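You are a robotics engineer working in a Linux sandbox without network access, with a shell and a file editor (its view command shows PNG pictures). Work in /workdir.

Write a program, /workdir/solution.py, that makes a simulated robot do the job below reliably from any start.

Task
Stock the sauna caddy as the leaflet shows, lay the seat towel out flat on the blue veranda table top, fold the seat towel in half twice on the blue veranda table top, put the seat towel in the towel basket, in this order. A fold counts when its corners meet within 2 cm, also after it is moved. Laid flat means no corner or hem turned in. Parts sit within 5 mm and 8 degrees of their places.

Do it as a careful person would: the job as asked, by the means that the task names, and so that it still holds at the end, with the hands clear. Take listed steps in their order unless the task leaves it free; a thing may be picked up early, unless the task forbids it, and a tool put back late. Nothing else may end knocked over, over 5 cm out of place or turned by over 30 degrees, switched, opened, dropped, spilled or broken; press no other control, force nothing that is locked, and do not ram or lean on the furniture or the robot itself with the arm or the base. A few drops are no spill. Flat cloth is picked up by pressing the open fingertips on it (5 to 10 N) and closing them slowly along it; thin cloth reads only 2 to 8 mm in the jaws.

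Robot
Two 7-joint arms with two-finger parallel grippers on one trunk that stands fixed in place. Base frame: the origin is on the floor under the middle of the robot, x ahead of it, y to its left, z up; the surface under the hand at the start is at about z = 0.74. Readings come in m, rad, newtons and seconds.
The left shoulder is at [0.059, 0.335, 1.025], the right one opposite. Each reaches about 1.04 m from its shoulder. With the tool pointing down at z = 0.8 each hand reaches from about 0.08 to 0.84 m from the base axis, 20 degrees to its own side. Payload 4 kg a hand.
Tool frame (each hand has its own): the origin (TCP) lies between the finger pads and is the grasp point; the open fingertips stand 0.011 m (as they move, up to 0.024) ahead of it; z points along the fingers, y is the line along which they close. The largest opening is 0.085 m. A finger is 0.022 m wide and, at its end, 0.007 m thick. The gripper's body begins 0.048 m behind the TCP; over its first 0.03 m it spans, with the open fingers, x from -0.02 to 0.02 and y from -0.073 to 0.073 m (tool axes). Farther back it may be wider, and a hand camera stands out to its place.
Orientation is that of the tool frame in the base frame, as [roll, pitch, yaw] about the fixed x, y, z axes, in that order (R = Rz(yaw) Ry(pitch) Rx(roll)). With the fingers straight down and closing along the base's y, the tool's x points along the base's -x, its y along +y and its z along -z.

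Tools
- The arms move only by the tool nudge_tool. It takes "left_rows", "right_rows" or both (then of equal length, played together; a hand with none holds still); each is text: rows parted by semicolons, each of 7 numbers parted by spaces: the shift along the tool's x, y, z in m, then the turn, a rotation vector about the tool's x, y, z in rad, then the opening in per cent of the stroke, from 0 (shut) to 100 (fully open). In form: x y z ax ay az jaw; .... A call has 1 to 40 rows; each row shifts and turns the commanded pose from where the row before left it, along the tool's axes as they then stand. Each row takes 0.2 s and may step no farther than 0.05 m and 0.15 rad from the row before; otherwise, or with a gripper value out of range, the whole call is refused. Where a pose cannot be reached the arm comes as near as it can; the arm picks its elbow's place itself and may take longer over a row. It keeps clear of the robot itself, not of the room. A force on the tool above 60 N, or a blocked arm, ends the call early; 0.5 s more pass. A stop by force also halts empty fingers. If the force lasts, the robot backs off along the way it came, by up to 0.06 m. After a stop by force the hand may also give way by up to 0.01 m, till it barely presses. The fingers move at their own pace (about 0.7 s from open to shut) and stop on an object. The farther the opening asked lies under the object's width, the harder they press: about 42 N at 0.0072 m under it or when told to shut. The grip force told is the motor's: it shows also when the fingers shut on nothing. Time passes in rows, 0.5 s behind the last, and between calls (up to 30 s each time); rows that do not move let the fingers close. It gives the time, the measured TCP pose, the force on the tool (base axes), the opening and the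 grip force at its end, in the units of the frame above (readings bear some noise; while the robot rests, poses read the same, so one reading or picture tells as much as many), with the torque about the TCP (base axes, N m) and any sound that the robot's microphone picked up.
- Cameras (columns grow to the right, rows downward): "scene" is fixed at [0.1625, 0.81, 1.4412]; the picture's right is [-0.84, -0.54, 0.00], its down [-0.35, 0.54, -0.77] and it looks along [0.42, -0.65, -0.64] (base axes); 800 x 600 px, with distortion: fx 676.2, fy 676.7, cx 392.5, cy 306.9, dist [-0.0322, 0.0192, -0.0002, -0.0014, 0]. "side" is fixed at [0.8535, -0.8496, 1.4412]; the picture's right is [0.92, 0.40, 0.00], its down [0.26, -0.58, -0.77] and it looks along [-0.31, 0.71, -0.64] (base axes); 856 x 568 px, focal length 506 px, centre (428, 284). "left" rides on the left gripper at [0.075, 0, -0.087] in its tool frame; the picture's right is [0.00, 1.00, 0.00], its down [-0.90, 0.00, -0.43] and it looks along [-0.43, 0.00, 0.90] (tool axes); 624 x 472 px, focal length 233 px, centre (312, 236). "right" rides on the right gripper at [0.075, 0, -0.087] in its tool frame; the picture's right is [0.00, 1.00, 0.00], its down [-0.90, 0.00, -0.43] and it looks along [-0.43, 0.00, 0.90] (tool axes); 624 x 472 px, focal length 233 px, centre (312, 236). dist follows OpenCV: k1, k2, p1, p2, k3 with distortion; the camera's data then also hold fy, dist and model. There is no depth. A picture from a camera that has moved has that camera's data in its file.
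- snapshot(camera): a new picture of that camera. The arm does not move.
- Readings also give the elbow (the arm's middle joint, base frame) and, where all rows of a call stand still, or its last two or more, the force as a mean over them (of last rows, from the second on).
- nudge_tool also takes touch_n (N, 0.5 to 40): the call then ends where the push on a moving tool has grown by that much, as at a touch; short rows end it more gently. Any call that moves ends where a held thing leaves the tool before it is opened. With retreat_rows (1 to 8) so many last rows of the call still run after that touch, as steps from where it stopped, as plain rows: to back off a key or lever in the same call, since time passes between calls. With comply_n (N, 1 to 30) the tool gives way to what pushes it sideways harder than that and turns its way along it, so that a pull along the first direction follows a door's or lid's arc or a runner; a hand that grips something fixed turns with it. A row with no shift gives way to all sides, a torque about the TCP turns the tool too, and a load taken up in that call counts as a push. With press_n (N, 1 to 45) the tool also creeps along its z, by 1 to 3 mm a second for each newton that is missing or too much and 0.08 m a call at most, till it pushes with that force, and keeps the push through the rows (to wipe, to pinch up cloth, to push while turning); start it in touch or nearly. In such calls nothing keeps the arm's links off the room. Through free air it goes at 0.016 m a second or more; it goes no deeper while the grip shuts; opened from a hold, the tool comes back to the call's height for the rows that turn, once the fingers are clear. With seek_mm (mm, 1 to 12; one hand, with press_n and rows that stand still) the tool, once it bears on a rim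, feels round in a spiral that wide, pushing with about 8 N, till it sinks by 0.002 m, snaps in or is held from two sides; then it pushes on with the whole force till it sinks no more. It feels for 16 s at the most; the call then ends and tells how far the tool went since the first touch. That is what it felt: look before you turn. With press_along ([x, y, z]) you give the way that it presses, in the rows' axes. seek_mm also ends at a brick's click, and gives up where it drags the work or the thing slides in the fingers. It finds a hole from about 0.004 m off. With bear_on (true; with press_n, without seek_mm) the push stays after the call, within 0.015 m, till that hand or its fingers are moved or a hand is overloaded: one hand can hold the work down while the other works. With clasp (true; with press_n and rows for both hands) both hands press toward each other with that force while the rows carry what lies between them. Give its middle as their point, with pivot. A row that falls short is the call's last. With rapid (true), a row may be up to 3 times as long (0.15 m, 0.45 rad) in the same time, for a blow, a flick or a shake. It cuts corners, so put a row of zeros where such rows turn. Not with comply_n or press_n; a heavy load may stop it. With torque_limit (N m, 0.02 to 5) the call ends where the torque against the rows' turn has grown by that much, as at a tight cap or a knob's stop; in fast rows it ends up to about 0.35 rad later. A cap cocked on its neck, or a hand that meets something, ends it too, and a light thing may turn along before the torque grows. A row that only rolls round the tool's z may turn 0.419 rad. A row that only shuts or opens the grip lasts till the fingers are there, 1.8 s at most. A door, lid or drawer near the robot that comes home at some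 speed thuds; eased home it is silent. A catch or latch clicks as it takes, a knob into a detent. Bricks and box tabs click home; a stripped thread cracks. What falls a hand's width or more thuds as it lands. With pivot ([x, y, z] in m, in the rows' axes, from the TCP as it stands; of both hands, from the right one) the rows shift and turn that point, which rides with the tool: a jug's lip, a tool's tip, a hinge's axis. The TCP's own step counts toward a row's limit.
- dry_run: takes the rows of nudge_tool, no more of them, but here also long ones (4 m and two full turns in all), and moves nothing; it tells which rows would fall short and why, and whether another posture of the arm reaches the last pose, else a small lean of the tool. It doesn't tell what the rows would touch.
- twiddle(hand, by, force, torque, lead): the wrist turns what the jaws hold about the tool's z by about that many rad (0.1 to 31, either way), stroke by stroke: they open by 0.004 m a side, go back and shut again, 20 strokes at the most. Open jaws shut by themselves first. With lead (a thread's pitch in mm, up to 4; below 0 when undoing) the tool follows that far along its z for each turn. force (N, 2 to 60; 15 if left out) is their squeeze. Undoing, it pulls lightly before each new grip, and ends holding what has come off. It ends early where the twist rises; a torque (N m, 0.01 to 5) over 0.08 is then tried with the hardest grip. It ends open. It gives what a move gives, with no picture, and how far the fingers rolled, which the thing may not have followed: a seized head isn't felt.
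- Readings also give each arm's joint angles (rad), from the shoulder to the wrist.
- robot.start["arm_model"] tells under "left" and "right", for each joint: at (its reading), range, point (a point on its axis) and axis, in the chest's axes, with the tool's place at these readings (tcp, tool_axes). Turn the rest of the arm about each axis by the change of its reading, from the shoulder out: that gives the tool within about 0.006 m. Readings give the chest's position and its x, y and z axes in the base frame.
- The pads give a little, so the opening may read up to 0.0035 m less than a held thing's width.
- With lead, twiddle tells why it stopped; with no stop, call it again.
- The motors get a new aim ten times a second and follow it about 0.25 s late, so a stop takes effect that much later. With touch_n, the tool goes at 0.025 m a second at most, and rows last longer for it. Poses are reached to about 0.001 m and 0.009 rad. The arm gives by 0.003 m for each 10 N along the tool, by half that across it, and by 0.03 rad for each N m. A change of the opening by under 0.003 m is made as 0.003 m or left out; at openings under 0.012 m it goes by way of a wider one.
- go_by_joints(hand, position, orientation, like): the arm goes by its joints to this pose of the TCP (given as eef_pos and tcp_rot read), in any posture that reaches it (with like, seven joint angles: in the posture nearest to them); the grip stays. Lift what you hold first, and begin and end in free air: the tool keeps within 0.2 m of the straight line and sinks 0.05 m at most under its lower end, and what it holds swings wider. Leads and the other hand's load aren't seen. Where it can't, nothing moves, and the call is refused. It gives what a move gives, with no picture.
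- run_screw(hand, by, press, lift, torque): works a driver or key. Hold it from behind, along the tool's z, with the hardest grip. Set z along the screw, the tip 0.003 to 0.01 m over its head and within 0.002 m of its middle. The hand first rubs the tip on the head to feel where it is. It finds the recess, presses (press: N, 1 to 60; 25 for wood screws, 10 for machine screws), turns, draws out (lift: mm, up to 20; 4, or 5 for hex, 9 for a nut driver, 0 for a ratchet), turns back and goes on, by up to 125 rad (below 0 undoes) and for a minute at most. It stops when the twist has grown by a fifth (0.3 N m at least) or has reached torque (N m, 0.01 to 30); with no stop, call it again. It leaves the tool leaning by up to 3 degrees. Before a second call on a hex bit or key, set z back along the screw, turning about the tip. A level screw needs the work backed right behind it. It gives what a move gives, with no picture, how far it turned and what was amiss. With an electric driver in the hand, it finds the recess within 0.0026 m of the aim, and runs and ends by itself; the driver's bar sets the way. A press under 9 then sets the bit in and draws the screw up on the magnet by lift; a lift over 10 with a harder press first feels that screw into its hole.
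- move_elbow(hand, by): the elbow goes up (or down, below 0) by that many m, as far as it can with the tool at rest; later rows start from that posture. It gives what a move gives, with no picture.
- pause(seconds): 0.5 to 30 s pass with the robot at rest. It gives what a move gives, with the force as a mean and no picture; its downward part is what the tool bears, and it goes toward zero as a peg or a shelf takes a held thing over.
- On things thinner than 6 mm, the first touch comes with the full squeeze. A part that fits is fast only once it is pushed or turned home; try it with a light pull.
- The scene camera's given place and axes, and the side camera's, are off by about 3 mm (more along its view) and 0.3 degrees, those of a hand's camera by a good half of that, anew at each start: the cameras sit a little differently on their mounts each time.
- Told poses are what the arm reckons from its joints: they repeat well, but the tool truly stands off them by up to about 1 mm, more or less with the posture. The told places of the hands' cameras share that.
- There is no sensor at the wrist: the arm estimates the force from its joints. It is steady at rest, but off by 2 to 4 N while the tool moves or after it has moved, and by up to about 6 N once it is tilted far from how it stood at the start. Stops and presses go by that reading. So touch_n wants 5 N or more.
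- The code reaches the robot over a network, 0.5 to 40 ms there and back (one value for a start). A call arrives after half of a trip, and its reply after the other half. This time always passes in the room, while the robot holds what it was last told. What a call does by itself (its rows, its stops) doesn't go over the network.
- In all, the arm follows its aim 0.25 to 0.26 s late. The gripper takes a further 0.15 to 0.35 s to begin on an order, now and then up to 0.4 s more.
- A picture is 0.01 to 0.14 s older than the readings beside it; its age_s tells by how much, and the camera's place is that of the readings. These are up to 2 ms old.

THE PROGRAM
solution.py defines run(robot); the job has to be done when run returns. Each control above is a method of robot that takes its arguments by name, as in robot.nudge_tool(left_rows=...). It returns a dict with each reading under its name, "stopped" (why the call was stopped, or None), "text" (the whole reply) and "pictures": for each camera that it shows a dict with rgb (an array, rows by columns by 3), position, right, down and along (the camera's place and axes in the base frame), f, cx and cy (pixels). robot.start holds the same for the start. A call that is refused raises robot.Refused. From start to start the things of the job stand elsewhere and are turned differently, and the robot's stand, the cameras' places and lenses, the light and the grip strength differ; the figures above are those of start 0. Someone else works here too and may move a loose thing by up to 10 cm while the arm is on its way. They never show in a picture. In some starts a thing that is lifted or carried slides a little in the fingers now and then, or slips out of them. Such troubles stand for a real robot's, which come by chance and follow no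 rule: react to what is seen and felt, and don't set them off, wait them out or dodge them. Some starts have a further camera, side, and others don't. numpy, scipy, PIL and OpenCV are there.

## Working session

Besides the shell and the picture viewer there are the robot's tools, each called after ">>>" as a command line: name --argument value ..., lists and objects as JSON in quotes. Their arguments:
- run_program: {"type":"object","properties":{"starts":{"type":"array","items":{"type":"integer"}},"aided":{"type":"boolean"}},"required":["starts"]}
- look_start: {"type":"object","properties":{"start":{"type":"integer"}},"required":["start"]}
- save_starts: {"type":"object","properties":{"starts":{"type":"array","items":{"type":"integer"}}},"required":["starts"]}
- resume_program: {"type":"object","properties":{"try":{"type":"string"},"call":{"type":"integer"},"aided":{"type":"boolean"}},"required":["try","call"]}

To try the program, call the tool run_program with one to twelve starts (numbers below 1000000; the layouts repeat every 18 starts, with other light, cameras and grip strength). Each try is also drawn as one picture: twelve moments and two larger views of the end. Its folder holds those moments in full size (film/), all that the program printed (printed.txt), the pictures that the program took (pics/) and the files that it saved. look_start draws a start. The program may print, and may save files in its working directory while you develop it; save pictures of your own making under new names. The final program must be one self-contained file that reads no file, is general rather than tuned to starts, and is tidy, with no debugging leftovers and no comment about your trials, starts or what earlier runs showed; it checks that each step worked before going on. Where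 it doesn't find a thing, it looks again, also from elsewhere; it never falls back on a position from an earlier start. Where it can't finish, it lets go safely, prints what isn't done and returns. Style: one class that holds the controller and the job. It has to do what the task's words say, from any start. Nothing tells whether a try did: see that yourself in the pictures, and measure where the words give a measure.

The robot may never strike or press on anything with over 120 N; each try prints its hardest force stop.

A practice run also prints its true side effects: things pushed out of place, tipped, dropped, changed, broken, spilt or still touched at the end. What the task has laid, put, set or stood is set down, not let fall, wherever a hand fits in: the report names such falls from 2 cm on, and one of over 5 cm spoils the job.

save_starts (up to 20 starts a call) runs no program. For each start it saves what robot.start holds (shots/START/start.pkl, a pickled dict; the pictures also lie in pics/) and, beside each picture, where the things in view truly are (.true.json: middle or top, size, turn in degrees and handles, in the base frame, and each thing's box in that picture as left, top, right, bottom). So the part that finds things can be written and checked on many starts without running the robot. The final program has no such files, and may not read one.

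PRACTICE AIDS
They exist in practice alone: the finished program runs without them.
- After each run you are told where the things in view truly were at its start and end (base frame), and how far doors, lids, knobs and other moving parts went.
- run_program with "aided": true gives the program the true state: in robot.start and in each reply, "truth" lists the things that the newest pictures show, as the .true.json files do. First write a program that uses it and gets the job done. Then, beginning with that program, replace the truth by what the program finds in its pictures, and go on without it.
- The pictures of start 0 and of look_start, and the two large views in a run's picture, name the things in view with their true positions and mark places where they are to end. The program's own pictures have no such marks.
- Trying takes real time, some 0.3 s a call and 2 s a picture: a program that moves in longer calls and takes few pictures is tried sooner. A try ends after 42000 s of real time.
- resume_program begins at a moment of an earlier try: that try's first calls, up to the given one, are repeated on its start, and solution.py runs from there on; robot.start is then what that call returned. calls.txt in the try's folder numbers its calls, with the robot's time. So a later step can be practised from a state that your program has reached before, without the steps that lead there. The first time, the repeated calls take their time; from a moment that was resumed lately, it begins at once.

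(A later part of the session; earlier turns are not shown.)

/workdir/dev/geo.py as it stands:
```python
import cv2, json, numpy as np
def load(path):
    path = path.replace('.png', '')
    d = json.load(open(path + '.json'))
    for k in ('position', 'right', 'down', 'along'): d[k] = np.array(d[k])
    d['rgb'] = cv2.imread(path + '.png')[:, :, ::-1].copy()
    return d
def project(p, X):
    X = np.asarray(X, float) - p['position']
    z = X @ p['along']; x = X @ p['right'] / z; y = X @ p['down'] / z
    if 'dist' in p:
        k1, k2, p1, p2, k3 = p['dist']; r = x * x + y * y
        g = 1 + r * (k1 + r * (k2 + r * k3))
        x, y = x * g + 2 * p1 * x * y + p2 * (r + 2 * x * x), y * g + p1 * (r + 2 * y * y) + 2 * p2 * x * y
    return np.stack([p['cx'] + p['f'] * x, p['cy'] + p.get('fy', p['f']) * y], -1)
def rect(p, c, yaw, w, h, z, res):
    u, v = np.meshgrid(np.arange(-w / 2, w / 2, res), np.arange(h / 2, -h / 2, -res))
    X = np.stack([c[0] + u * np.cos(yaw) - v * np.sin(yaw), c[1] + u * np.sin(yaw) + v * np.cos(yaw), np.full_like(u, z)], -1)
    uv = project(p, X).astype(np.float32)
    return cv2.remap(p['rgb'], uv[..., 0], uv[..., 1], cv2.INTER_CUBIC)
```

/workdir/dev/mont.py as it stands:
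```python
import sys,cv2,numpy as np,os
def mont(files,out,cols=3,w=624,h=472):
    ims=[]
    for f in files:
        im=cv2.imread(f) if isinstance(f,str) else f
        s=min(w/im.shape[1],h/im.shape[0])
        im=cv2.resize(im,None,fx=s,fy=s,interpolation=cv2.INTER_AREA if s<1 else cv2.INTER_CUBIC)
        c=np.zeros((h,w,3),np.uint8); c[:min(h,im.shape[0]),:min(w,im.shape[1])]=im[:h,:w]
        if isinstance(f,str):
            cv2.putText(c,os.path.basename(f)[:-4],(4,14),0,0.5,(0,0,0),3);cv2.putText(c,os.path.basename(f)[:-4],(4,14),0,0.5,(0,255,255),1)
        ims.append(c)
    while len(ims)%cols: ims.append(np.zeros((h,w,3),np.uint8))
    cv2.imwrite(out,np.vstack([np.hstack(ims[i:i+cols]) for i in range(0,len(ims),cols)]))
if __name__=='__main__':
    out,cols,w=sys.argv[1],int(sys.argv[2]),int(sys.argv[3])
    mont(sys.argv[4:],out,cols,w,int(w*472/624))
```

```bash
cd /workdir; sed -n 1170,1400p dev/core.py; cat dev/ir14.py dev/res.py dev/devjob.py dev/ex.py
```

```text
        """Set down in the clear whatever the hands still hold."""
        holding = [hand for hand in SIDE if self.grips(hand)]
        if holding and all(self.goal[hand].gap == 0 for hand in SIDE):
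            self.measure_hold()
            aside = sum(SIDE[hand] for hand in holding) * self.hold.span / 2
            self.carry(self.hold._replace(lift=max(self.hold.lift, 0.25)),
                       Hold(self.site[0], self.site[1] - aside / 2, 0.4, np.pi / 2, self.hold.span))
        if len(holding) == 2:
            self.carry(Hold(self.site[0] + 0.08, self.site[1], 0.02, np.pi / 2, min(self.hold.span, 0.3)))
        elif holding:
            hand = holding[0]
            self.park(OTHER[hand])
            self.go(hand, *(self.leaning(hand, self.site + (ahead, SIDE[hand] * aside), lift, 0.0, 0.0)
                            for ahead, aside, lift in ((0.0, -0.05, 0.4), (0.05, 0.12, 0.02))))
        self.drop(*SIDE)

    def draw_out(self, hand):
        """Hang the towel from one hand, draw it along the table, and pinch its tail with the other hand."""
        way = np.array([0.0, SIDE[hand]])
        here, line = np.array(self.goal[hand][:2]), self.site + (0.02, 0.0)
        self.go(OTHER[hand], self.park_pose(OTHER[hand])._replace(y=line[1] - 0.45 * SIDE[hand], yaw=-0.6 * SIDE[hand]))
        self.go(hand, self.leaning(hand, (2 * here + line) / 3, 0.2, self.goal[hand].yaw, 0.0),
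                self.leaning(hand, line - 0.18 * way, 0.55, 0.0, 0.0), rest=4)
        if not self.grips(hand):
            return False
        self.go(hand, *(self.leaning(hand, line + along * way, lift, 0.0, 0.0) for along, lift in ((0.0, 0.4), (0.19, 0.19), (0.23, 0.16))),
                pace=0.035)
        cloth = self.map_towel(self.look_down(OTHER[hand], line - 0.16 * way + (0.03, 0.0), 1.02)) if self.grips(hand) else None
        self.tell("kite")
        if cloth is None:
            return False
        tail = find_tip(cloth, -way)
        corners = [corner for corner in find_corners(cloth) if (corner[0] - tail[0]) @ way < 0.05]
        self.note("corners", np.round(corners, 3).tolist())
        return self.pinch_tip(OTHER[hand], *min(corners or [tail], key=lambda corner: corner[0] @ way))

    def stretch(self):
        """Lift the towel by both hands and part them until it is taut. Returns whether both still have it."""
        self.measure_hold()
        self.twist = {hand: np.pi * np.round(self.goal[hand].yaw / np.pi) - np.pi / 2 for hand in SIDE}
        place = np.array(self.goal["left"][:2]), np.array(self.goal["right"][:2])
        self.move({hand: [self.leaning(hand, at, 0.17, self.twist[hand] + self.hold.angle, 0.0)] for hand, at in zip(SIDE, place)})
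        self.hold = self.hold._replace(lift=0.17)
        if self.grips(*SIDE) and self.carry(Hold(*self.site, 0.3, np.pi / 2, min(self.hold.span, 0.3))):
            self.carry(self.hold._replace(span=0.51), touch_n=5)
            self.measure_hold()
            self.note("span", self.hold.span)
            self.carry(self.hold._replace(span=self.hold.span - 0.012))
        return self.grips(*SIDE)

    def open_heap(self, cloth, turn):
        """Take the towel by a tip and by the corner that then hangs lowest, and lay it down stretched between them."""
        middle = cloth.outline.mean(0)
        tips = sorted((find_tip(cloth, heading(angle)) for angle in np.arange(0, 2 * np.pi, np.pi / 8)),
                      key=lambda found: -np.linalg.norm(found[0] - middle))
        corners = sorted(find_corners(cloth), key=lambda found: bluntness(cloth, found[0], (0.018, 0.035, 0.05)))
        tips = [(tip, inward) for tip, inward in corners[turn % 3 // 2:] + tips[2 * (turn % 4):]
                if np.all(self.room(tip + 0.02 * inward) > (0.02, 0.06, 0.07, 0.05))]
        tip, inward = tips[0] if tips else (middle, unit(self.site - middle))
        hand = "left" if tip[1] > middle[1] else "right"
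        self.park(*SIDE)
        if not self.pinch_tip(hand, tip, inward):
            return self.park(hand)
        for passes in range(3):
            if not (self.draw_out(hand) and self.stretch()):
                return self.abandon()
            if self.hold.span > 0.36 or passes == 2:
                break
            self.carry(self.hold._replace(lift=0.06, span=min(self.hold.span, 0.28)))
            self.drop(hand)
            hand = OTHER[hand]
        line = self.site + (0.11, 0.0) + np.arange(-0.3, 0.3, 0.005)[:, None] * (0, 1)
        free = line[np.all(self.room(line) > (0.0, 0.075, 0.085, 0.045), axis=1) | (np.abs(line - self.site)[:, 1] < 0.15)]
        end = Hold(*free.mean(0), 0.008, np.pi / 2, min(self.hold.span, np.ptp(free[:, 1])))
        if not self.carry(shifted(end, (-0.3, 0.0), 0.31)._replace(span=self.hold.span), shifted(end, (-0.12, 0.0), 0.12), end, pace=0.03):
            return self.abandon()
        self.release(end)

    def lay_by_hem(self, hem):
        """Take a hem by its ends and lay the towel out behind it. Returns whether there was room to try."""
        line = hem.line
        inward = leftward(line[-1] - line[0])
        ends = [end + 0.014 * unit(inner - end) + 0.012 * inward for end, inner in (line[:2], line[:-3:-1])]
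        right, left = sorted(ends, key=lambda end: end[1] + 0.4 * end[0] * (line[0, 1] + line[-1, 1]) / 2)
        grip = hold_between(*raised([left, right], 0.0))
        if hem.drop == TOWEL[1]:
            angle, way = np.pi / 2, heading(np.pi if inward[0] < 0 and hem.merit > 0.8 else 0.0)
        else:
            angle = 0.0 if left[0] > right[0] else np.pi
            way = heading(angle + np.pi / 2)
        for short in (0.02, 0.04, 0.06):
            end = self.site + (hem.drop / 2 - short) * way
            holds = self.plan_lay(grip, 0.04, Hold(*end, 0.004, angle, grip.span), way, hem.drop - 0.02)
            if holds is not None:
                self.last_held = end
                self.lay(holds, 0.04)
                return True
        return False

    def smooth(self, corners):
        """Skim outward over each pair of opposite corners, just clear of the flat cloth."""
        outward = unit(unit(corners - np.roll(corners, 1, 0)) + unit(corners - np.roll(corners, -1, 0)))
        self.park(*SIDE)
        for pair in ((0, 2), (1, 3)):
            paths = {}
            for hand, k in zip(SIDE, sorted(pair, key=lambda k: -corners[k, 1])):
                yaw = self.nearest_yaw(hand, corners[k], outward[k])
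                for beyond, turn in product((0.02, 0.005, -0.01), (0.0, SIDE[hand] * np.pi, -SIDE[hand] * np.pi)):
                    path = [self.leaning(hand, corners[k] + along * outward[k], lift, yaw + turn, 0.0)
                            for along, lift in ((-0.07, 0.13), (-0.07, 0.025), (-0.07, 0.004), (beyond, 0.004), (beyond, 0.13))]
                    if abs(path[3].yaw - yaw - turn) < 0.5 and self.fits(hand, path[3]):
                        paths[hand] = path
                        break
            self.note("skim", {hand: np.round(path[3][:4], 2) for hand, path in paths.items()})
            if paths and self.move({hand: path[:2] for hand, path in paths.items()}):
                self.move({hand: path[2:4] for hand, path in paths.items()}, pace=0.02)
                self.move({hand: path[4:] for hand, path in paths.items()})
        self.park(*SIDE)

    def lies_as(self, cloth, size, stray, misfit):
        """The corners, long side first, if the cloth lies as a rectangle of a size within some limits; otherwise None."""
        if cloth is None or cloth.cut:
            return None
        corners, strayed = fit_sheet(cloth)
        sides = np.linalg.norm(np.roll(corners, -1, 0) - corners, axis=1)
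        first = int(sides[0] + sides[2] < sides[1] + sides[3])
        errors = np.roll(sides, -first) - np.tile(size, 2)
        self.note("sheet", np.round(errors * 1000), "stray", round(strayed * 1000, 1), "area", round(cloth.area / np.prod(size), 3))
        return np.roll(corners, -first, 0) if strayed < stray and np.abs(errors).max() < misfit else None

    def spread_towel(self):
        """Work the towel until it lies flat. Returns its corners, or None."""
        smoothed = False
        for turn in range(self.ROUNDS):
            cloth = self.see_towel(self.site)
            self.tell("round")
            corners = self.lies_as(cloth, TOWEL, *((0.009, 0.012) if smoothed else (0.035, 0.025)))
            if corners is not None and smoothed:
                return corners
            smoothed = corners is not None
            if smoothed:
                self.smooth(corners)
            elif cloth is not None:
                hems = find_hems(cloth)
                hems.sort(key=lambda hem: 0.15 * (np.linalg.norm(hem.line[[0, -1]].mean(0) - self.last_held) < 0.09) - hem.merit)
                self.note("hems", [(np.round(hem.line[[0, -1]], 3).tolist(), round(hem.merit, 2)) for hem in hems[:3]])
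                if not any(self.lay_by_hem(hem) for hem in hems[:8]):
                    self.open_heap(cloth, turn)
        return None

    def fold_first(self, corners):
        """Fold the flat towel across its long side: lift it by the line of the crease and draw it down again."""
        near, far = sorted(((corners[0] + corners[1]) / 2, (corners[2] + corners[3]) / 2), key=lambda end: end[0])
        inset = 0.014 * unit(far - near)
        grip = hold_between(*raised([near + inset, far - inset], 0.0))
        way, length = heading(np.pi / 2), TOWEL[0] / 2 - 0.02
        holds = self.plan_lay(grip, 0.054, Hold(*(self.site + (length / 2 + 0.01) * way), 0.004, np.pi, grip.span), way, length)
        return holds is not None and self.lay(holds, 0.054, least=0.0017)

    def fold_second(self, corners):
        """Fold the halved towel again by bringing its far edge over to its near one.

        The right hand grips some way from the loose corners, which then spring flat by themselves."""
        ends = [sorted(pair, key=lambda corner: -corner[1]) for pair in np.split(corners[np.argsort(corners[:, 0])], 2)]
        depth, gap = self.DEPTH2, self.DEPTH2 + 0.012
        near, far = (hold_between(*raised(right + np.outer((TOWEL[0] / 2 - 0.018, self.INSET2), unit(left - right)), 0.0))
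                     for left, right in ends)
        grip = shifted(far, (gap / 2 - depth) * forward(far))._replace(tilt=-0.05)
        way, flap = forward(near), TOWEL[1] / 2 - depth
        near = shifted(near, -self.ASIDE * leftward(way))
        arc = [shifted(near, (TOWEL[1] / 2 + flap * np.cos(angle)) * way, 0.85 * flap * np.sin(angle))
               ._replace(tilt=-self.LEAN2 * max(0.0, angle - 1.2) / 1.1) for angle in np.arange(0.5, 2.4, 0.3)]
        if not (self.choose_twist([grip] + arc, gap) and self.pinch_pair(grip, gap, least=0.0027)):
            return self.drop(*SIDE)
        self.true_corners("pinched")
        if not self.carry(*arc, pace=0.03, rest=1):
            return self.abandon()
        self.true_corners("over")
        near = near._replace(tilt=-self.LEAN2)
        self.carry(shifted(near, (depth + 0.012) * way, 0.035), shifted(near, (depth - self.OVER) * way, 0.014), pace=0.015, rest=1)
        self.true_corners("down")
        self.carry(shifted(self.hold, -0.012 * way), gap=0.028, rest=3)
        self.true_corners("open")
        self.peek(*SIDE)
        self.carry(shifted(near, 0.0 * way, 0.02), gap=0.028, pace=0.012)
        self.carry(shifted(near, -0.01 * way, 0.13)._replace(tilt=0.0), gap=0.028)
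        self.park("left")
        self.side(near[:2] + 0.06 * way - 0.11 * heading(near.angle))
        self.park(*SIDE)

    def turn_stack(self, corners, place, way):
        """Slide the folded towel under the right hand's open fingers to a place, turning its far edge toward a way."""
        middle, across = corners.mean(0), corners[1] - corners[0] + corners[2] - corners[3]
        turn = wrap(bearing(way) - bearing(-leftward(across) * np.sign(across[1])))
        path = [self.leaning("right", middle + share * (place - middle), 0.0, share * turn - 0.6, STROKE) for share in np.linspace(0, 1, 16)]
        self.park("left")
        if self.go("right", *(path[0]._replace(z=path[0].z + lift) for lift in (0.1, 0.025)), rest=1):
            self.go("right", path[0], touch_n=5)
            lift = self.tool("right")[0][2] - path[0].z - 0.0005
            self.go("right", *(pose._replace(z=pose.z + lift) for pose in path), rest=1)
        self.park("right")

    def stow(self, corners):
        """Pinch the folded towel's last crease into a ridge, and draw the towel by it over the basket's rim."""
        depth, gap, inward = self.DEPTH3, self.DEPTH3 + 0.012, heading(self.basket[2] - np.pi / 2)
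        near, far = sorted(sorted(corners, key=lambda corner: corner[1])[:2], key=lambda corner: corner[0])
        way, wall = leftward(near - far), self.basket[:2] - BASKET[1] / 2 * inward
        place = (near + far) / 2 - (depth - gap / 2) * way
        pose = self.leaning("right", place, 0.0, self.nearest_yaw("right", place, way), gap, -0.07 * way)
        yaw = pose.yaw + wrap(bearing(inward) - bearing(way))
        self.park("left")
        self.go("right", *(pose._replace(z=pose.z + lift) for lift in (0.1, 0.025)), rest=1)
        if not self.pinch({"right": pose}, -way):
            return self.drop("right")
        self.true_corners("pinched")
        path = [self.leaning("right", wall + along * inward, lift, yaw, 0.0) for along, lift in (
            (-0.05, 0.03), (-0.03, self.LIFT3), (0.02, self.LIFT3), (0.05, 0.045), (0.1, 0.035), (0.165, 0.02), (0.172, 0.014))]
        self.go("right", *path[:3], pace=0.02)
        self.true_corners("rim")
        self.peek("right")
        self.go("right", *path[3:], pace=0.02)
        self.true_corners("in")
        self.go("right", self.leaning("right", wall + 0.177 * inward, 0.018, yaw, 0.03), rest=3)
        self.rise("right", 0.9)


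def run(robot):
    pass
from ex import *
def main(j):
    j.restore('012_start11'); k = counter(); v = VARIANTS[k % len(VARIANTS)]
    j.__dict__.update(BASE); j.__dict__.update(v); j.note('VAR', v)
    if j.FIRST:
        corners = j.lies_as(j.see_towel(j.site), TOWEL, 0.03, 0.04); j.true_corners('flat')
        j.fold_first(corners)
    corners = j.lies_as(j.see_towel(j.site + (0.1, -0.08), 1.08), (TOWEL[1], TOWEL[0] / 2), 0.03, 0.04); j.true_corners('half')
    j.fold_second(corners)
    corners = quarter(j, 'fold')
    if not j.STOW: return
    inward = heading(j.basket[2] - np.pi / 2); way = unit(inward + (0, -1)); place = j.basket[:2] - BASKET[1] / 2 * inward - 0.16 * way
    j.turn_stack(corners, place, way)
    corners = j.lies_as(j.see_towel(place, 1.0), np.array(TOWEL) / 2, 0.06, 0.07); j.true_corners('turned')
    j.stow(corners)
    j.look_down('right', j.basket[:2], 0.95); j.note('== stowed', spread(j.true_corners('stowed')))
BASE = dict(LANDING=0.04, DEPTH2=0.048, INSET2=0.065, OVER=-0.004, ASIDE=0.008, LEAN2=0.5, DEPTH3=0.05, LIFT3=0.062, STOW=False, FIRST=False)
VARIANTS = [dict(FIRST=True, STOW=True)]
run = guard(main)
"""set a job up for a resumed try"""
from devjob import *
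import re
class R(Dev):
    DEPTH=0.002; INSET=0.012; GAP=0.04; ROUNDS=6; FOLD_GAP=0.04
    def restore(s, run):
        log = open(f'/workdir/runs/{run}/log.txt').read(); f = lambda t: np.array(t.split(), float)
        m = re.findall(r'calibrated \[(.*?)\] \S+ \[(.*?)\]', log)[-1]
        s.caddy = f(m[0]); s.mount['left'] = f(m[1]) / 1000
        s.leaflet = f(re.findall(r'leaflet \[(.*?)\]', log)[-1]); s.basket = f(re.findall(r'basket \[(.*?)\]', log)[-1])
        s.front = float(re.findall(r'front ([\d.]+)', log)[-1]); s.site = f(re.findall(r'site \[(.*?)\]', log)[-1])
        s.stocked = list(PARTS)
        s.note('calibrated', s.caddy, 1, s.mount['left'] * 1000); s.note('leaflet', s.leaflet); s.note('front', s.front, 'basket', s.basket); s.note('site', s.site); s.note('STOCKED')
        for h in SIDE:
            s.goal[h] = s.goal[h]._replace(yaw=s.wrist_yaw(h, s.goal[h], s.goal[h].yaw)[0])
    def truth(s):
        return (s.things('seat towel') or [None])[0]
    def tell(s, tag):
        t = s.truth()
        if t: s.note('T', tag, 'open', t['lies_open'], 'top', t['top_z'], t['own_corners'])
    def true_corners(s, tag=None):
        s.robot.snapshot(camera='scene')
        c = np.array(s.truth()['own_corners'])
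        if tag: s.note('C', tag, np.round((c - (0, 0, 0.741)) * 1000).astype(int).tolist(), s.truth()['top_z'])
        return c
    def peek(s, *hands):
        for h in hands: s.look(h)
    def side(s, place, way=(0.0, 1.0), hand='right', lean=0.55, lift=0.05):
        way = np.array(way); old = s.goal[hand]
        yaw = s.wrist_yaw(hand, place, bearing(way))[0]
        s.go(hand, s.leaning(hand, place, 0.13, yaw, STROKE), s.leaning(hand, place, lift, yaw, STROKE, lean * way), rest=2); s.look(hand)
        s.go(hand, s.leaning(hand, place, 0.13, yaw, STROKE))
    def scene(s):
        s.robot.snapshot(camera='scene')
def guard(fn, cls=R):
    def run(robot):
        j = cls(robot)
        try: fn(j)
        except Exception: j.note(traceback.format_exc())
        finally: j.save()
    return run
import sys, pickle, time, json, traceback
sys.path.insert(0, '/workdir/dev')
from core import *
import core
np.set_printoptions(suppress=True, linewidth=200, precision=4)
NAMES = {'first can': 'berry cordial can', 'second can': 'berry cordial can', 'green bottle': 'green scent bottle', 'brown bottle': 'brown scent bottle',
         'grey bottle': 'grey scent bottle', 'balm pot': 'foot balm pot', 'soap': 'round yellow soap', 'brush': 'round bath brush'}

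def watchdog(limit):
    """Ends a practice try that takes too long."""
    import threading, os, signal, faulthandler
    def late(*a): raise TimeoutError('watchdog')
    try:
        signal.signal(signal.SIGALRM, late); signal.alarm(int(limit))
    except ValueError:
        pass
    t = threading.Timer(limit + 120, lambda: os._exit(3)); t.daemon = True; t.start()

class Spy:
    """Logs every call of the robot."""
    def __init__(s, robot):
        s._r = robot; s.start = robot.start; s.Refused = robot.Refused; s.n = 0; s.truth = robot.start.get('truth'); s.t = robot.start.get('t', 0)
        s.f = open('log.txt', 'w', buffering=1); s.t0 = time.time()
    def __getattr__(s, name):
        fn = getattr(s._r, name)
        def call(**kw):
            r = fn(**kw); s.n += 1
            if r.get('truth') and (name == 'snapshot' or not s.truth): s.truth = r['truth']
            s.t = r.get('t', s.t)
            if r.get('stopped') and 'as much as was asked' not in r['stopped']: print(f'  [{s.n}] STOP', r['stopped'][:200], file=s.f)
            for l in r['text'].split('\n'):
                if name != 'dry_run' and any(k in l for k in ('out of reach', 'sound', 'heard', 'thud', 'click')): print(f'  [{s.n}] !!', l[:200], file=s.f)
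            return r
        return call

class Dev(SaunaJob):
    LIMIT = 3300
    def __init__(s, robot):
        s.views = []; watchdog(s.LIMIT)
        super().__init__(Spy(robot))
    def note(s, *a):
        print(f'[{s.robot.n} v{len(s.views) - 1} t{s.robot.t:.0f} r{time.time() - s.robot.t0:.0f}]', *a, file=s.robot.f)
    def look(s, hand):
        v = super().look(hand)
        s.views.append(dict(hand=hand, tool=v['tool'], gap=s.width(hand), truth=s.robot.truth, mount=s.mount[hand].copy(), n=s.robot.n, goal=dict(s.goal),
                            tools={h: s.tool(h) for h in SIDE}, by=sys._getframe(1).f_code.co_name))
        v['index'] = len(s.views) - 1; s.save()
        return v
    def save(s):
        pickle.dump(s.views, open('views.pkl', 'wb'))
    def things(s, name):
        return [t for t in s.robot.truth if t['name'] == name] if s.robot.truth else []
from res import *
def counter():
    f = '/workdir/dev/count.txt'; k = int(open(f).read()); open(f, 'w').write(str(k + 1)); return k
def squeeze(j, poses, final, depth=0.0035, drift=(0.0, 0.0), touch=True):
    """press and close to a final gap"""
    closing = {}
    for hand, pose in poses.items():
        if touch: j.go(hand, pose._replace(z=pose.z - 0.008), touch_n=6)
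        level = j.tool(hand)[0][2] - depth if touch else pose.z
        gaps = np.linspace(pose.gap, final, 2 + int((pose.gap - final) / 0.0055))
        sag = np.array([tip_reach(g) for g in gaps]); levels = level + 0.85 * np.r_[0, sag[:-1] - sag[0]]
        shut = np.r_[0, pose.gap - gaps[:-1]]
        closing[hand] = [pose._replace(x=pose.x + 0.001 * (k % 2) + drift[0] * d, y=pose.y + drift[1] * d, z=z, gap=gap) for k, (z, gap, d) in enumerate(zip(levels, gaps, shut))]
    j.move(closing, rest=3)
    j.note('squeeze', round(final, 3), [(j.width(h), j.state[h + '_ft_force'][2]) for h in poses])
    return {h: p[-1] for h, p in closing.items()}
def ease(j, last, top=0.02):
    j.move({h: [p._replace(z=p.z + rise) for rise in np.geomspace(0.0015, top, 9)] for h, p in last.items()}, rest=1)
    j.note('eased', [j.width(h) for h in last])
def pressed(j, poses, final, force=7, drift=0.0):
    """touch, then close under a steady push"""
    for hand, pose in poses.items(): j.go(hand, pose._replace(z=pose.z - 0.008), touch_n=6)
    gap = next(iter(poses.values())).gap
    gaps = np.r_[np.linspace(gap, final, 2 + int((gap - final) / 0.007)), final, final]
    j.state = j.robot.nudge_tool(**{h + '_rows': '; '.join(f'{0.001 * (-1) ** k} 0 0 0 0 0 {100 * g / STROKE:.1f}' for k, g in enumerate(gaps)) for h in poses}, press_n=force)
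    j.note('pressed', final, [(j.width(h), j.state[h + '_ft_force'][2]) for h in poses])
    for h in poses: j.resync(h); j.goal[h] = j.goal[h]._replace(gap=final)
    return {h: j.goal[h] for h in poses}
def leaned(j, hold, gap, lean):
    """hands at a hold, leaning toward -y about the fingertips"""
    out = {}
    for h, p in j.hands_at(hold, gap).items():
        q = p._replace(roll=lean * np.sign(np.cos(p.yaw))); shift = tip_reach(gap) * (tool_axes(p)[:, 2] - tool_axes(q)[:, 2])
        out[h] = Pose(*(q[:3] + shift + (gap / 2 + 0.007) * abs(np.sin(lean)) * UP), *q[3:])
    return out
def along(j, steps, **k):
    P = [leaned(j, *s) for s in steps]; j.hold = steps[-1][0]
    return j.move({h: [p[h] for p in P] for h in SIDE}, **k)
def tilted_at(j, hold, gap, tilt):
    """hands at a hold with the fingers pointing a little along the horizontal vector tilt (its length is the angle)"""
    out = {}
    for h, p in j.hands_at(hold, gap).items():
        a = np.linalg.norm(tilt); axes = Rotation.from_rotvec(np.cross(-UP, raised(tilt, 0.0))).as_matrix() @ tool_axes(p)
        yaw, pitch, roll = Rotation.from_matrix(axes * [-1, 1, -1]).as_euler('ZYX')
        low = lambda A: np.abs(A[2, :2]) @ (0.011, gap / 2 + 0.007)
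        shift = tip_reach(gap) * (tool_axes(p)[:, 2] - axes[:, 2]) + (low(axes) - low(tool_axes(p))) * UP
        out[h] = Pose(*(p[:3] + shift), p.yaw + wrap(yaw - p.yaw), -pitch, roll, gap)
    return out
def path(j, steps, **k):
    P = [tilted_at(j, *s) for s in steps]; j.hold = steps[-1][0]
    return j.move({h: [p[h] for p in P] for h in SIDE}, **k)
def spread(c):
    return int(1000 * cdist(c, c).max())
def quarter(j, tag):
    corners = j.lies_as(j.see_towel(j.site, 1.0), np.array(TOWEL) / 2, 0.06, 0.07); j.note('==', tag, spread(j.true_corners(tag))); return corners
def edge_pinch(j, a, b, inward, d, tilt, inset=0.014, beyond=0.012, depth=0.0035):
    """a: right end, b: left end"""
    way = unit(b - a); gap = d + beyond; mid = (d - beyond) / 2 * inward
    grip = hold_between(*raised([b - inset * way + mid, a + inset * way + mid], 0.0))
    j.note('twist', j.choose_twist([grip], gap), j.twist)
    def pinch(poses, press=True):
        tilted = tilted_at(j, grip, gap, tilt * inward)
        j.move({h: [p._replace(z=p.z + 0.02)] for h, p in tilted.items()}); j.peek('right')
        last = squeeze(j, tilted, d / 2, depth, drift=inward / 2); j.peek('right')
        last = squeeze(j, last, 0.0, drift=inward / 2, touch=False); j.true_corners('p2')
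        ease(j, last); j.peek(*SIDE)
        return True
    j.pinch = pinch
    j.pinch_pair(grip, gap)
    j.hold = shifted(j.hold, gap / 2 * inward)
def tip_pose(j, hand, place, lift, yaw, gap, tilt):
    """fingertips' middle over place, lowest point at lift, fingers pointing along the horizontal vector tilt"""
    up = tool_axes(Pose(0, 0, 0, yaw)); axes = Rotation.from_rotvec(np.cross(-UP, raised(np.array(tilt, float), 0.0))).as_matrix() @ up
    y, pitch, roll = Rotation.from_matrix(axes * [-1, 1, -1]).as_euler('ZYX')
    tips = raised(place, TABLE + lift + np.abs(axes[2, :2]) @ (0.011, gap / 2 + 0.007))
    return Pose(*(tips - tip_reach(gap) * axes[:, 2]), yaw + wrap(y - yaw), -pitch, roll, gap)
def sides(j):
    c = j.lies_as(j.see_towel(j.site, 1.05), (TOWEL[1], TOWEL[0] / 2), 0.03, 0.04); j.true_corners('half')
    return [sorted(side, key=lambda p: p[0]) for side in np.split(c[np.argsort(c[:, 1])], 2)]
def line(ends, depth, lift, inset=0.016):
    way = unit(ends[1] - ends[0]); off = depth * leftward(way)
    return hold_between(*raised([ends[0] + inset * way + off, ends[1] - inset * way + off], lift))
```

```bash
cd /workdir; sed -n 628,672p dev/core.py; cat dev/tw3.py; cat dev/av.py dev/rounds.py dev/t18.py dev/fake.py; nproc; free -g
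```

```text
    def park_pose(self, hand):
        return Pose(0.4, 0.3 * SIDE[hand], 1.12, 0.2 * SIDE[hand], gap=self.goal[hand].gap)

    def home(self, hand):
        """Go to the parking place in the usual posture."""
        pose = self.park_pose(hand)
        self.rise(hand, 1.05)
        self.state = self.robot.go_by_joints(hand=hand, position=list(pose[:3]), like=POSTURE,
                                             orientation=Rotation.from_matrix(tool_axes(pose)).as_euler("xyz").tolist())
        self.goal[hand] = pose
        self.resync(hand)

    # ---- pictures ----

    def look(self, hand):
        """A picture from a hand's camera, with its gradients and a mask of what the fingers leave free."""
        picture = self.robot.snapshot(camera=hand)["pictures"][hand]
        return self.make_view(hand, picture, self.tool(hand), self.width(hand))

    def make_view(self, hand, picture, tool, gap):
        rgb = np.asarray(picture["rgb"], np.float32) / 255
        told = np.array(picture["position"]), np.array([picture[key] for key in ("right", "down", "along")])
        view = remounted(dict(hand=hand, rgb=rgb, told=told, f=picture["f"], tool=tool,
                              centre=np.array([picture["cx"], picture["cy"]]) - 0.5), self.mount[hand])
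        soft = view["soft"] = cv2.GaussianBlur(np.sqrt(rgb), (0, 0), 0.7)
        view["gx"], view["gy"] = (cv2.Sobel(soft, cv2.CV_32F, *order) / 8 for order in ((1, 0), (0, 1)))
        logs = np.log(soft ** 2 + 0.02)
        view["tint"] = np.dstack([logs[..., 0] - logs[..., 1], logs[..., 2] - logs[..., 1], logs.max(-1)])
        free = np.ones(rgb.shape[:2], np.float32)
        for box in hand_boxes(gap)[:6]:
            corners = project(view, tool[0] + box_points([box], 1.0) @ tool[1].T)
            cv2.fillConvexPoly(free, cv2.convexHull(corners.astype(np.int32)), 0)
        view["free"] = cv2.erode(free, np.ones((9, 9), np.uint8), borderType=cv2.BORDER_CONSTANT, borderValue=0)
        return view

    # ---- the caddy ----

    def spot_caddy(self, view):
        """The caddy's frame by a match of its light top and dark holes, and how good the match is."""
        cell = 0.004
        grid = plane_grid(view["origin"][:2] - 0.6, view["origin"][:2] + 0.6, cell)
        pixels = project(view, raised(grid, CADDY_TOP))
        red = np.sqrt(cv2.GaussianBlur(view["rgb"][..., 0], (0, 0), 1.0))
        free = sample(view["free"], pixels)
        image = free * sample(red, pixels) + (1 - free) * 0.6
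from devjob import *
import os, re
class T(Dev):
    DEPTH=0.002; INSET=0.012; GAP=0.04; ROUNDS=6
    def truth(s):
        return (s.things('seat towel') or [None])[0]
    def tell(s, tag):
        t = s.truth()
        if t: s.note('T', tag, 'open', t['lies_open'], 'top', t['top_z'], t['own_corners'])
    def peek(s, *hands):
        for h in hands: s.look(h)
    def scene(s):
        s.robot.snapshot(camera='scene')
def number():
    m = re.search(r'start(\d+)', os.getcwd()); return int(m.group(1)) if m else 0
class V(T):
    def release(s, way):
        s.peek(*SIDE)
        fwd = lambda d, **k: s.hold._replace(x=s.hold.x + d * way[0], y=s.hold.y + d * way[1], **k)
        if s.REL == 0: s.carry(fwd(0.018), gap=0.036, rest=3)
        else:
            s.carry(s.hold, gap=0.016, rest=2)
            s.carry(fwd(0.035, lift=s.hold.lift - 0.001), gap=0.016, pace=0.01, rest=1)
        s.carry(s.hold._replace(lift=0.15), gap=s.goal['left'].gap)
        s.park(*SIDE)
def sheet(j, size, tag):
    c = j.see_towel(j.site, 1.05); j.tell(tag)
    q = j.lies_as(c, size, 0.008)
    return q if q is not None else j.lies_as(c, size, 0.03)
def run(robot):
    j = V(robot); k = number()
    j.REL = int(k % 3 == 2); j.FOLD_GAP = (0.04, 0.03)[k % 2]
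    try:
        j.note('VAR', j.FOLD_GAP, j.REL)
        j.home('right')
        ok = j.stock_caddy(); j.note('STOCKED', ok)
        j.park('left')
        if ok and j.find_site():
            c = j.spread_towel()
            if c is None: c = sheet(j, TOWEL, 'last')
            if c is not None and j.fold(c, TOWEL, np.array([-1.0, 0])):
                half = (TOWEL[1], TOWEL[0] / 2)
                c = sheet(j, half, 'half')
                if c is not None and j.fold(c, half, np.array([0, -1.0])):
                    c = sheet(j, np.array(TOWEL) / 2, 'quarter')
                    if c is not None:
                        j.stow(c); j.look_down('right', j.basket[:2], 1.0); j.tell('stowed')
    except Exception:
        j.note(traceback.format_exc())
    finally:
        j.save()
"""av.py cols width run ... : all views of some runs (side views upright)"""
from rd import *
ims=[]
for a in sys.argv[3:]:
    d,_,idx=a.partition(':'); r=Run(d)
    for i in [int(i) for i in idx.split(',')] if idx else range(len(r.meta)):
        m=r.meta[i]; im=cv2.imread(r.files[i])
        if m['by']=='side': im=im[40:290,130:500][::-1,::-1]
        elif m['by']=='look_down': im=im[60:330,110:510]
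        im=cv2.resize(im,(624,440),interpolation=cv2.INTER_CUBIC)
        cv2.putText(im,'%s v%d'%(os.path.basename(r.d)[:3],i),(2,24),0,0.9,(0,255,255),2); ims.append(im)
w=int(sys.argv[2]); mont(ims,'/workdir/v/a.png',int(sys.argv[1]),w,int(w*440/624))
"""top views of the logged towel states: rounds.py cols size run:tags ..."""
from top import *
import re
cols,size=int(sys.argv[1]),int(sys.argv[2]); ims=[]
for a in sys.argv[3:]:
    d,tags=a.split(':'); r=Run(d); log=open(r.d+'/log.txt').read(); row=[]
    for i,tag in re.findall(r'v(\d+) .* T (\w+)',log):
        if tag in tags.split(',') and int(i)<len(r.meta):
            v=r.view(int(i)); t=[t for t in v['meta']['truth'] if t['name']=='seat towel']
            if not t: continue
            half=0.3 if tag in('round','last','kite') else 0.2
            im,px=top(v,np.array(t[0]['centre'][:2]),half,2*half/size)
            cv2.putText(im,f"{d.split('start')[1]} v{i} {t[0]['lies_open']}",(3,15),0,0.5,(0,255,255),1); row.append(im)
    if 'round' in tags: row=(row[1:]+[np.zeros((9,9,3),np.uint8)]*cols)[:cols]
    ims+=row
mont(ims,'/workdir/v/a.png',cols,size,size)
"""fake run of folds and stow on the recorded layouts"""
from rd import *
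import re, traceback
from fake import Fake
f = lambda t: np.array(t.split(), float)
class F(SaunaJob):
    def note(s,*a):
        if a[0] in('no room',): print('  ',*a)
    def tell(s,t): pass
    def true_corners(s,t): pass
    def peek(s,*a): pass
    def scene(s): pass
    def sight_edge(s,e): return e
    def move(s,paths,**kw):
        old=dict(s.goal); ok=super().move(paths,**kw); who=sys._getframe(2).f_code.co_name+'<'+sys._getframe(3).f_code.co_name
        full={h:[old[h]]+list(paths.get(h,[old[h]]*len(next(iter(paths.values()))))) for h in SIDE}
        fine={h:[Pose(*(np.array(a)+t*(np.array(b)-a))) for a,b in zip(full[h],full[h][1:]) for t in ((1,) if len(full[h])>10 else (0.25,0.5,0.75,1))] for h in SIDE}
        for h in paths:
            p=min(fine[h],key=lambda p:s.spare_reach(h,p))
            if s.spare_reach(h,p)<0.003: print('   reach',h,np.round(p,2),who)
            c=[s.clearance(p,box_points(hand_boxes(p.gap),0.03),s.obstacles(None)) if p.z<1.02 else 1 for p in fine[h]]
            if min(c)<0.002: print('   clear',h,round(min(c),3),np.round(fine[h][np.argmin(c)],2),who)
            s.lean[h]=max(s.lean[h],*[np.hypot(p.pitch,p.roll) for p in fine[h] if p.z<0.8],0)
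        a=list(map(s.apart,fine['left'],fine['right'])); k=np.argmin(a)
        if a[k]<0.015: print('   apart',round(a[k],3),who,np.round(fine['left'][k][:6],2),np.round(fine['right'][k][:6],2))
        return ok
import ir14
for k,v in ir14.BASE.items(): setattr(F,k,v)
for d in sorted(glob.glob('/workdir/runs/012*')):
    log=open(d+'/log.txt').read(); j=F(Fake())
    j.caddy=f(re.findall(r'calibrated \[(.*?)\]', log)[-1]); j.leaflet = f(re.findall(r'leaflet \[(.*?)\]', log)[-1]); j.basket = f(re.findall(r'basket \[(.*?)\]', log)[-1])
    j.front = float(re.findall(r'front ([\d.]+)', log)[-1]); j.site = f(re.findall(r'site \[(.*?)\]', log)[-1]); j.stocked=list(PARTS)
    out=[]
    try:
        j.lean={h:0 for h in SIDE}; j.home('left'); j.home('right')
        for step,size in ((j.fold_first,TOWEL[::-1]),(j.fold_second,(TOWEL[1],TOWEL[0]/2))):
            j.lean={h:0 for h in SIDE}; r=step(j.site+SQUARE[[1,2,3,0]]*size); out.append((r,[round(j.twist[h]/np.pi) for h in SIDE],[round(float(v),2) for v in j.lean.values()]))
    except Exception: traceback.print_exc(); break
    print(d[-7:],j.site,out)
"""A stand-in robot that follows the rows exactly and shows a recorded picture: finds plain bugs before a real try."""
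from rd import *
import types
class Fake:
    class Refused(Exception): pass
    def __init__(s):
        s.start = pickle.load(open('/workdir/shots/0/start.pkl', 'rb')); s.st = {k: v for k, v in s.start.items() if k not in ('pictures',)}
        s.st.update(stopped=None, text='')
    def nudge_tool(s, **kw):
        n = set()
        for h in SIDE:
            if h + '_rows' in kw:
                p = np.array(s.st[h + '_eef_pos'], float); R = Rotation.from_euler('xyz', s.st[h + '_tcp_rot'])
                rows = np.array([r.split() for r in kw[h + '_rows'].split(';')], float); n.add(len(rows)); assert len(rows) <= 40
                for r in rows:
                    assert np.linalg.norm(r[:3]) <= 0.05 and np.linalg.norm(r[3:6]) <= 0.15, r
                    p = p + R.apply(r[:3]); R = R * Rotation.from_rotvec(r[3:6])
                s.st.update({h + '_eef_pos': list(p), h + '_tcp_rot': list(R.as_euler('xyz')), h + '_gripper_width': max(0.005, r[6] * 0.00085)})
        assert len(n) == 1
        return dict(s.st)
    def go_by_joints(s, hand, position, orientation, like):
        s.st.update({hand + '_eef_pos': position, hand + '_tcp_rot': orientation}); return dict(s.st)
    def pause(s, **kw): return dict(s.st)
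    def snapshot(s, camera):
        return dict(s.st, pictures={camera: s.start['pictures'][camera]})
2
               total        used        free      shared  buff/cache   available
Mem:               3           0           3           0           0           3
Swap:              0           0           0
```

```bash
cd /workdir; ls runs | grep -E '^01[0-2]' | tr '\n' ' '; cat dev/top.py dev/rd.py; python dev/rounds.py 7 210 $(for d in $(ls runs | grep '^012' | head -6); do echo $d:round,last; done); cp v/a.png v/b.png;  python dev/rounds.py 7 210 $(for d in $(ls runs | grep '^012' | tail -6); do echo $d:round,last; done)
```

```text
010_start0 011_start0 011_start1 011_start10 011_start11 011_start2 011_start3 011_start4 011_start5 011_start6 011_start7 011_start8 011_start9 012_start10 012_start11 012_start12 012_start13 012_start14 012_start15 012_start16 012_start17 012_start6 012_start7 012_start8 012_start9 from rd import *
def top(v, c, half, cell=0.0006, z=TABLE+0.002, marks=True):
    g = plane_grid(np.array(c)-half, np.array(c)+half, cell)[::-1, ::-1]
    im = (np.clip(sample(v['rgb'], project(v, raised(g, z))),0,1)*255).astype(np.uint8)[..., ::-1].copy()
    px = lambda p: (int((c[1]+half-p[1])/cell), int((c[0]+half-p[0])/cell))
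    if marks:
        for t in v['meta']['truth'] or []:
            if t['name']=='seat towel':
                for i,p in enumerate(t['own_corners']):
                    q = on_plane(v, project(v, np.array(p)), z)
                    cv2.circle(im, px(q), 4, (0,255,0), 1); cv2.putText(im, str(i), (px(q)[0]+5,px(q)[1]-5), 0, 0.5, (0,255,0), 1)
    return im, px
"""reading runs"""
import sys, glob, pickle, os
sys.path.insert(0, '/workdir/dev')
from core import *
import geo
from mont import mont
np.set_printoptions(suppress=True, linewidth=200, precision=4)
class _R: pass
def job(cls=SaunaJob):
    r = _R(); r.start = pickle.load(open('/workdir/shots/0/start.pkl', 'rb')); return cls(r)
class Run:
    def __init__(s, d, cls=SaunaJob):
        s.d = d if os.path.isdir(d) else glob.glob('/workdir/runs/' + d)[0]
        s.meta = pickle.load(open(s.d + '/views.pkl', 'rb'))
        s.files = [f for f in sorted(glob.glob(s.d + '/pics/*.png'), key=lambda f: int(os.path.basename(f).split('_')[0])) if not os.path.basename(f).startswith('000') and ('left' in f[-10:] or 'right' in f[-10:])]
        s.files = s.files[len(s.files) - len(s.meta):]
        s.j = job(cls)
    def view(s, i):
        m = s.meta[i]; s.j.mount[m['hand']] = m['mount']
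        v = s.j.make_view(m['hand'], geo.load(s.files[i]), m['tool'], m['gap']); v['meta'] = m
        return v
    def bgr(s, i):
        im = cv2.imread(s.files[i]); cv2.putText(im, f'v{i}', (4, 460), 0, 0.8, (0, 255, 255), 2); return im
if __name__ == '__main__':
    r = Run(sys.argv[1]); cols = int(sys.argv[2]); w = int(sys.argv[3]); idx = []
    for a in sys.argv[4:]:
        idx += list(range(int(a.split(':')[0]), min(len(r.meta), int(a.split(':')[1])))) if ':' in a else [int(a)]
    mont([r.bgr(i) for i in idx], '/workdir/v/a.png', cols, w, int(w * 472 / 624))Traceback (most recent call last):
  File "/workdir/dev/rounds.py", line 6, in <module>
    d,tags=a.split(':'); r=Run(d); log=open(r.d+'/log.txt').read(); row=[]
                           ~~~^^^
  File "/workdir/dev/rd.py", line 14, in __init__
    s.meta = pickle.load(open(s.d + '/views.pkl', 'rb'))
                         ~~~~^^^^^^^^^^^^^^^^^^^^^^^^^^
FileNotFoundError: [Errno 2] No such file or directory: '/workdir/runs/012_start10/views.pkl'
Traceback (most recent call last):
  File "/workdir/dev/rounds.py", line 6, in <module>
    d,tags=a.split(':'); r=Run(d); log=open(r.d+'/log.txt').read(); row=[]
                           ~~~^^^
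  File "/workdir/dev/rd.py", line 14, in __init__
    s.meta = pickle.load(open(s.d + '/views.pkl', 'rb'))
                         ~~~~^^^^^^^^^^^^^^^^^^^^^^^^^^
FileNotFoundError: [Errno 2] No such file or directory: '/workdir/runs/012_start16/views.pkl'
```

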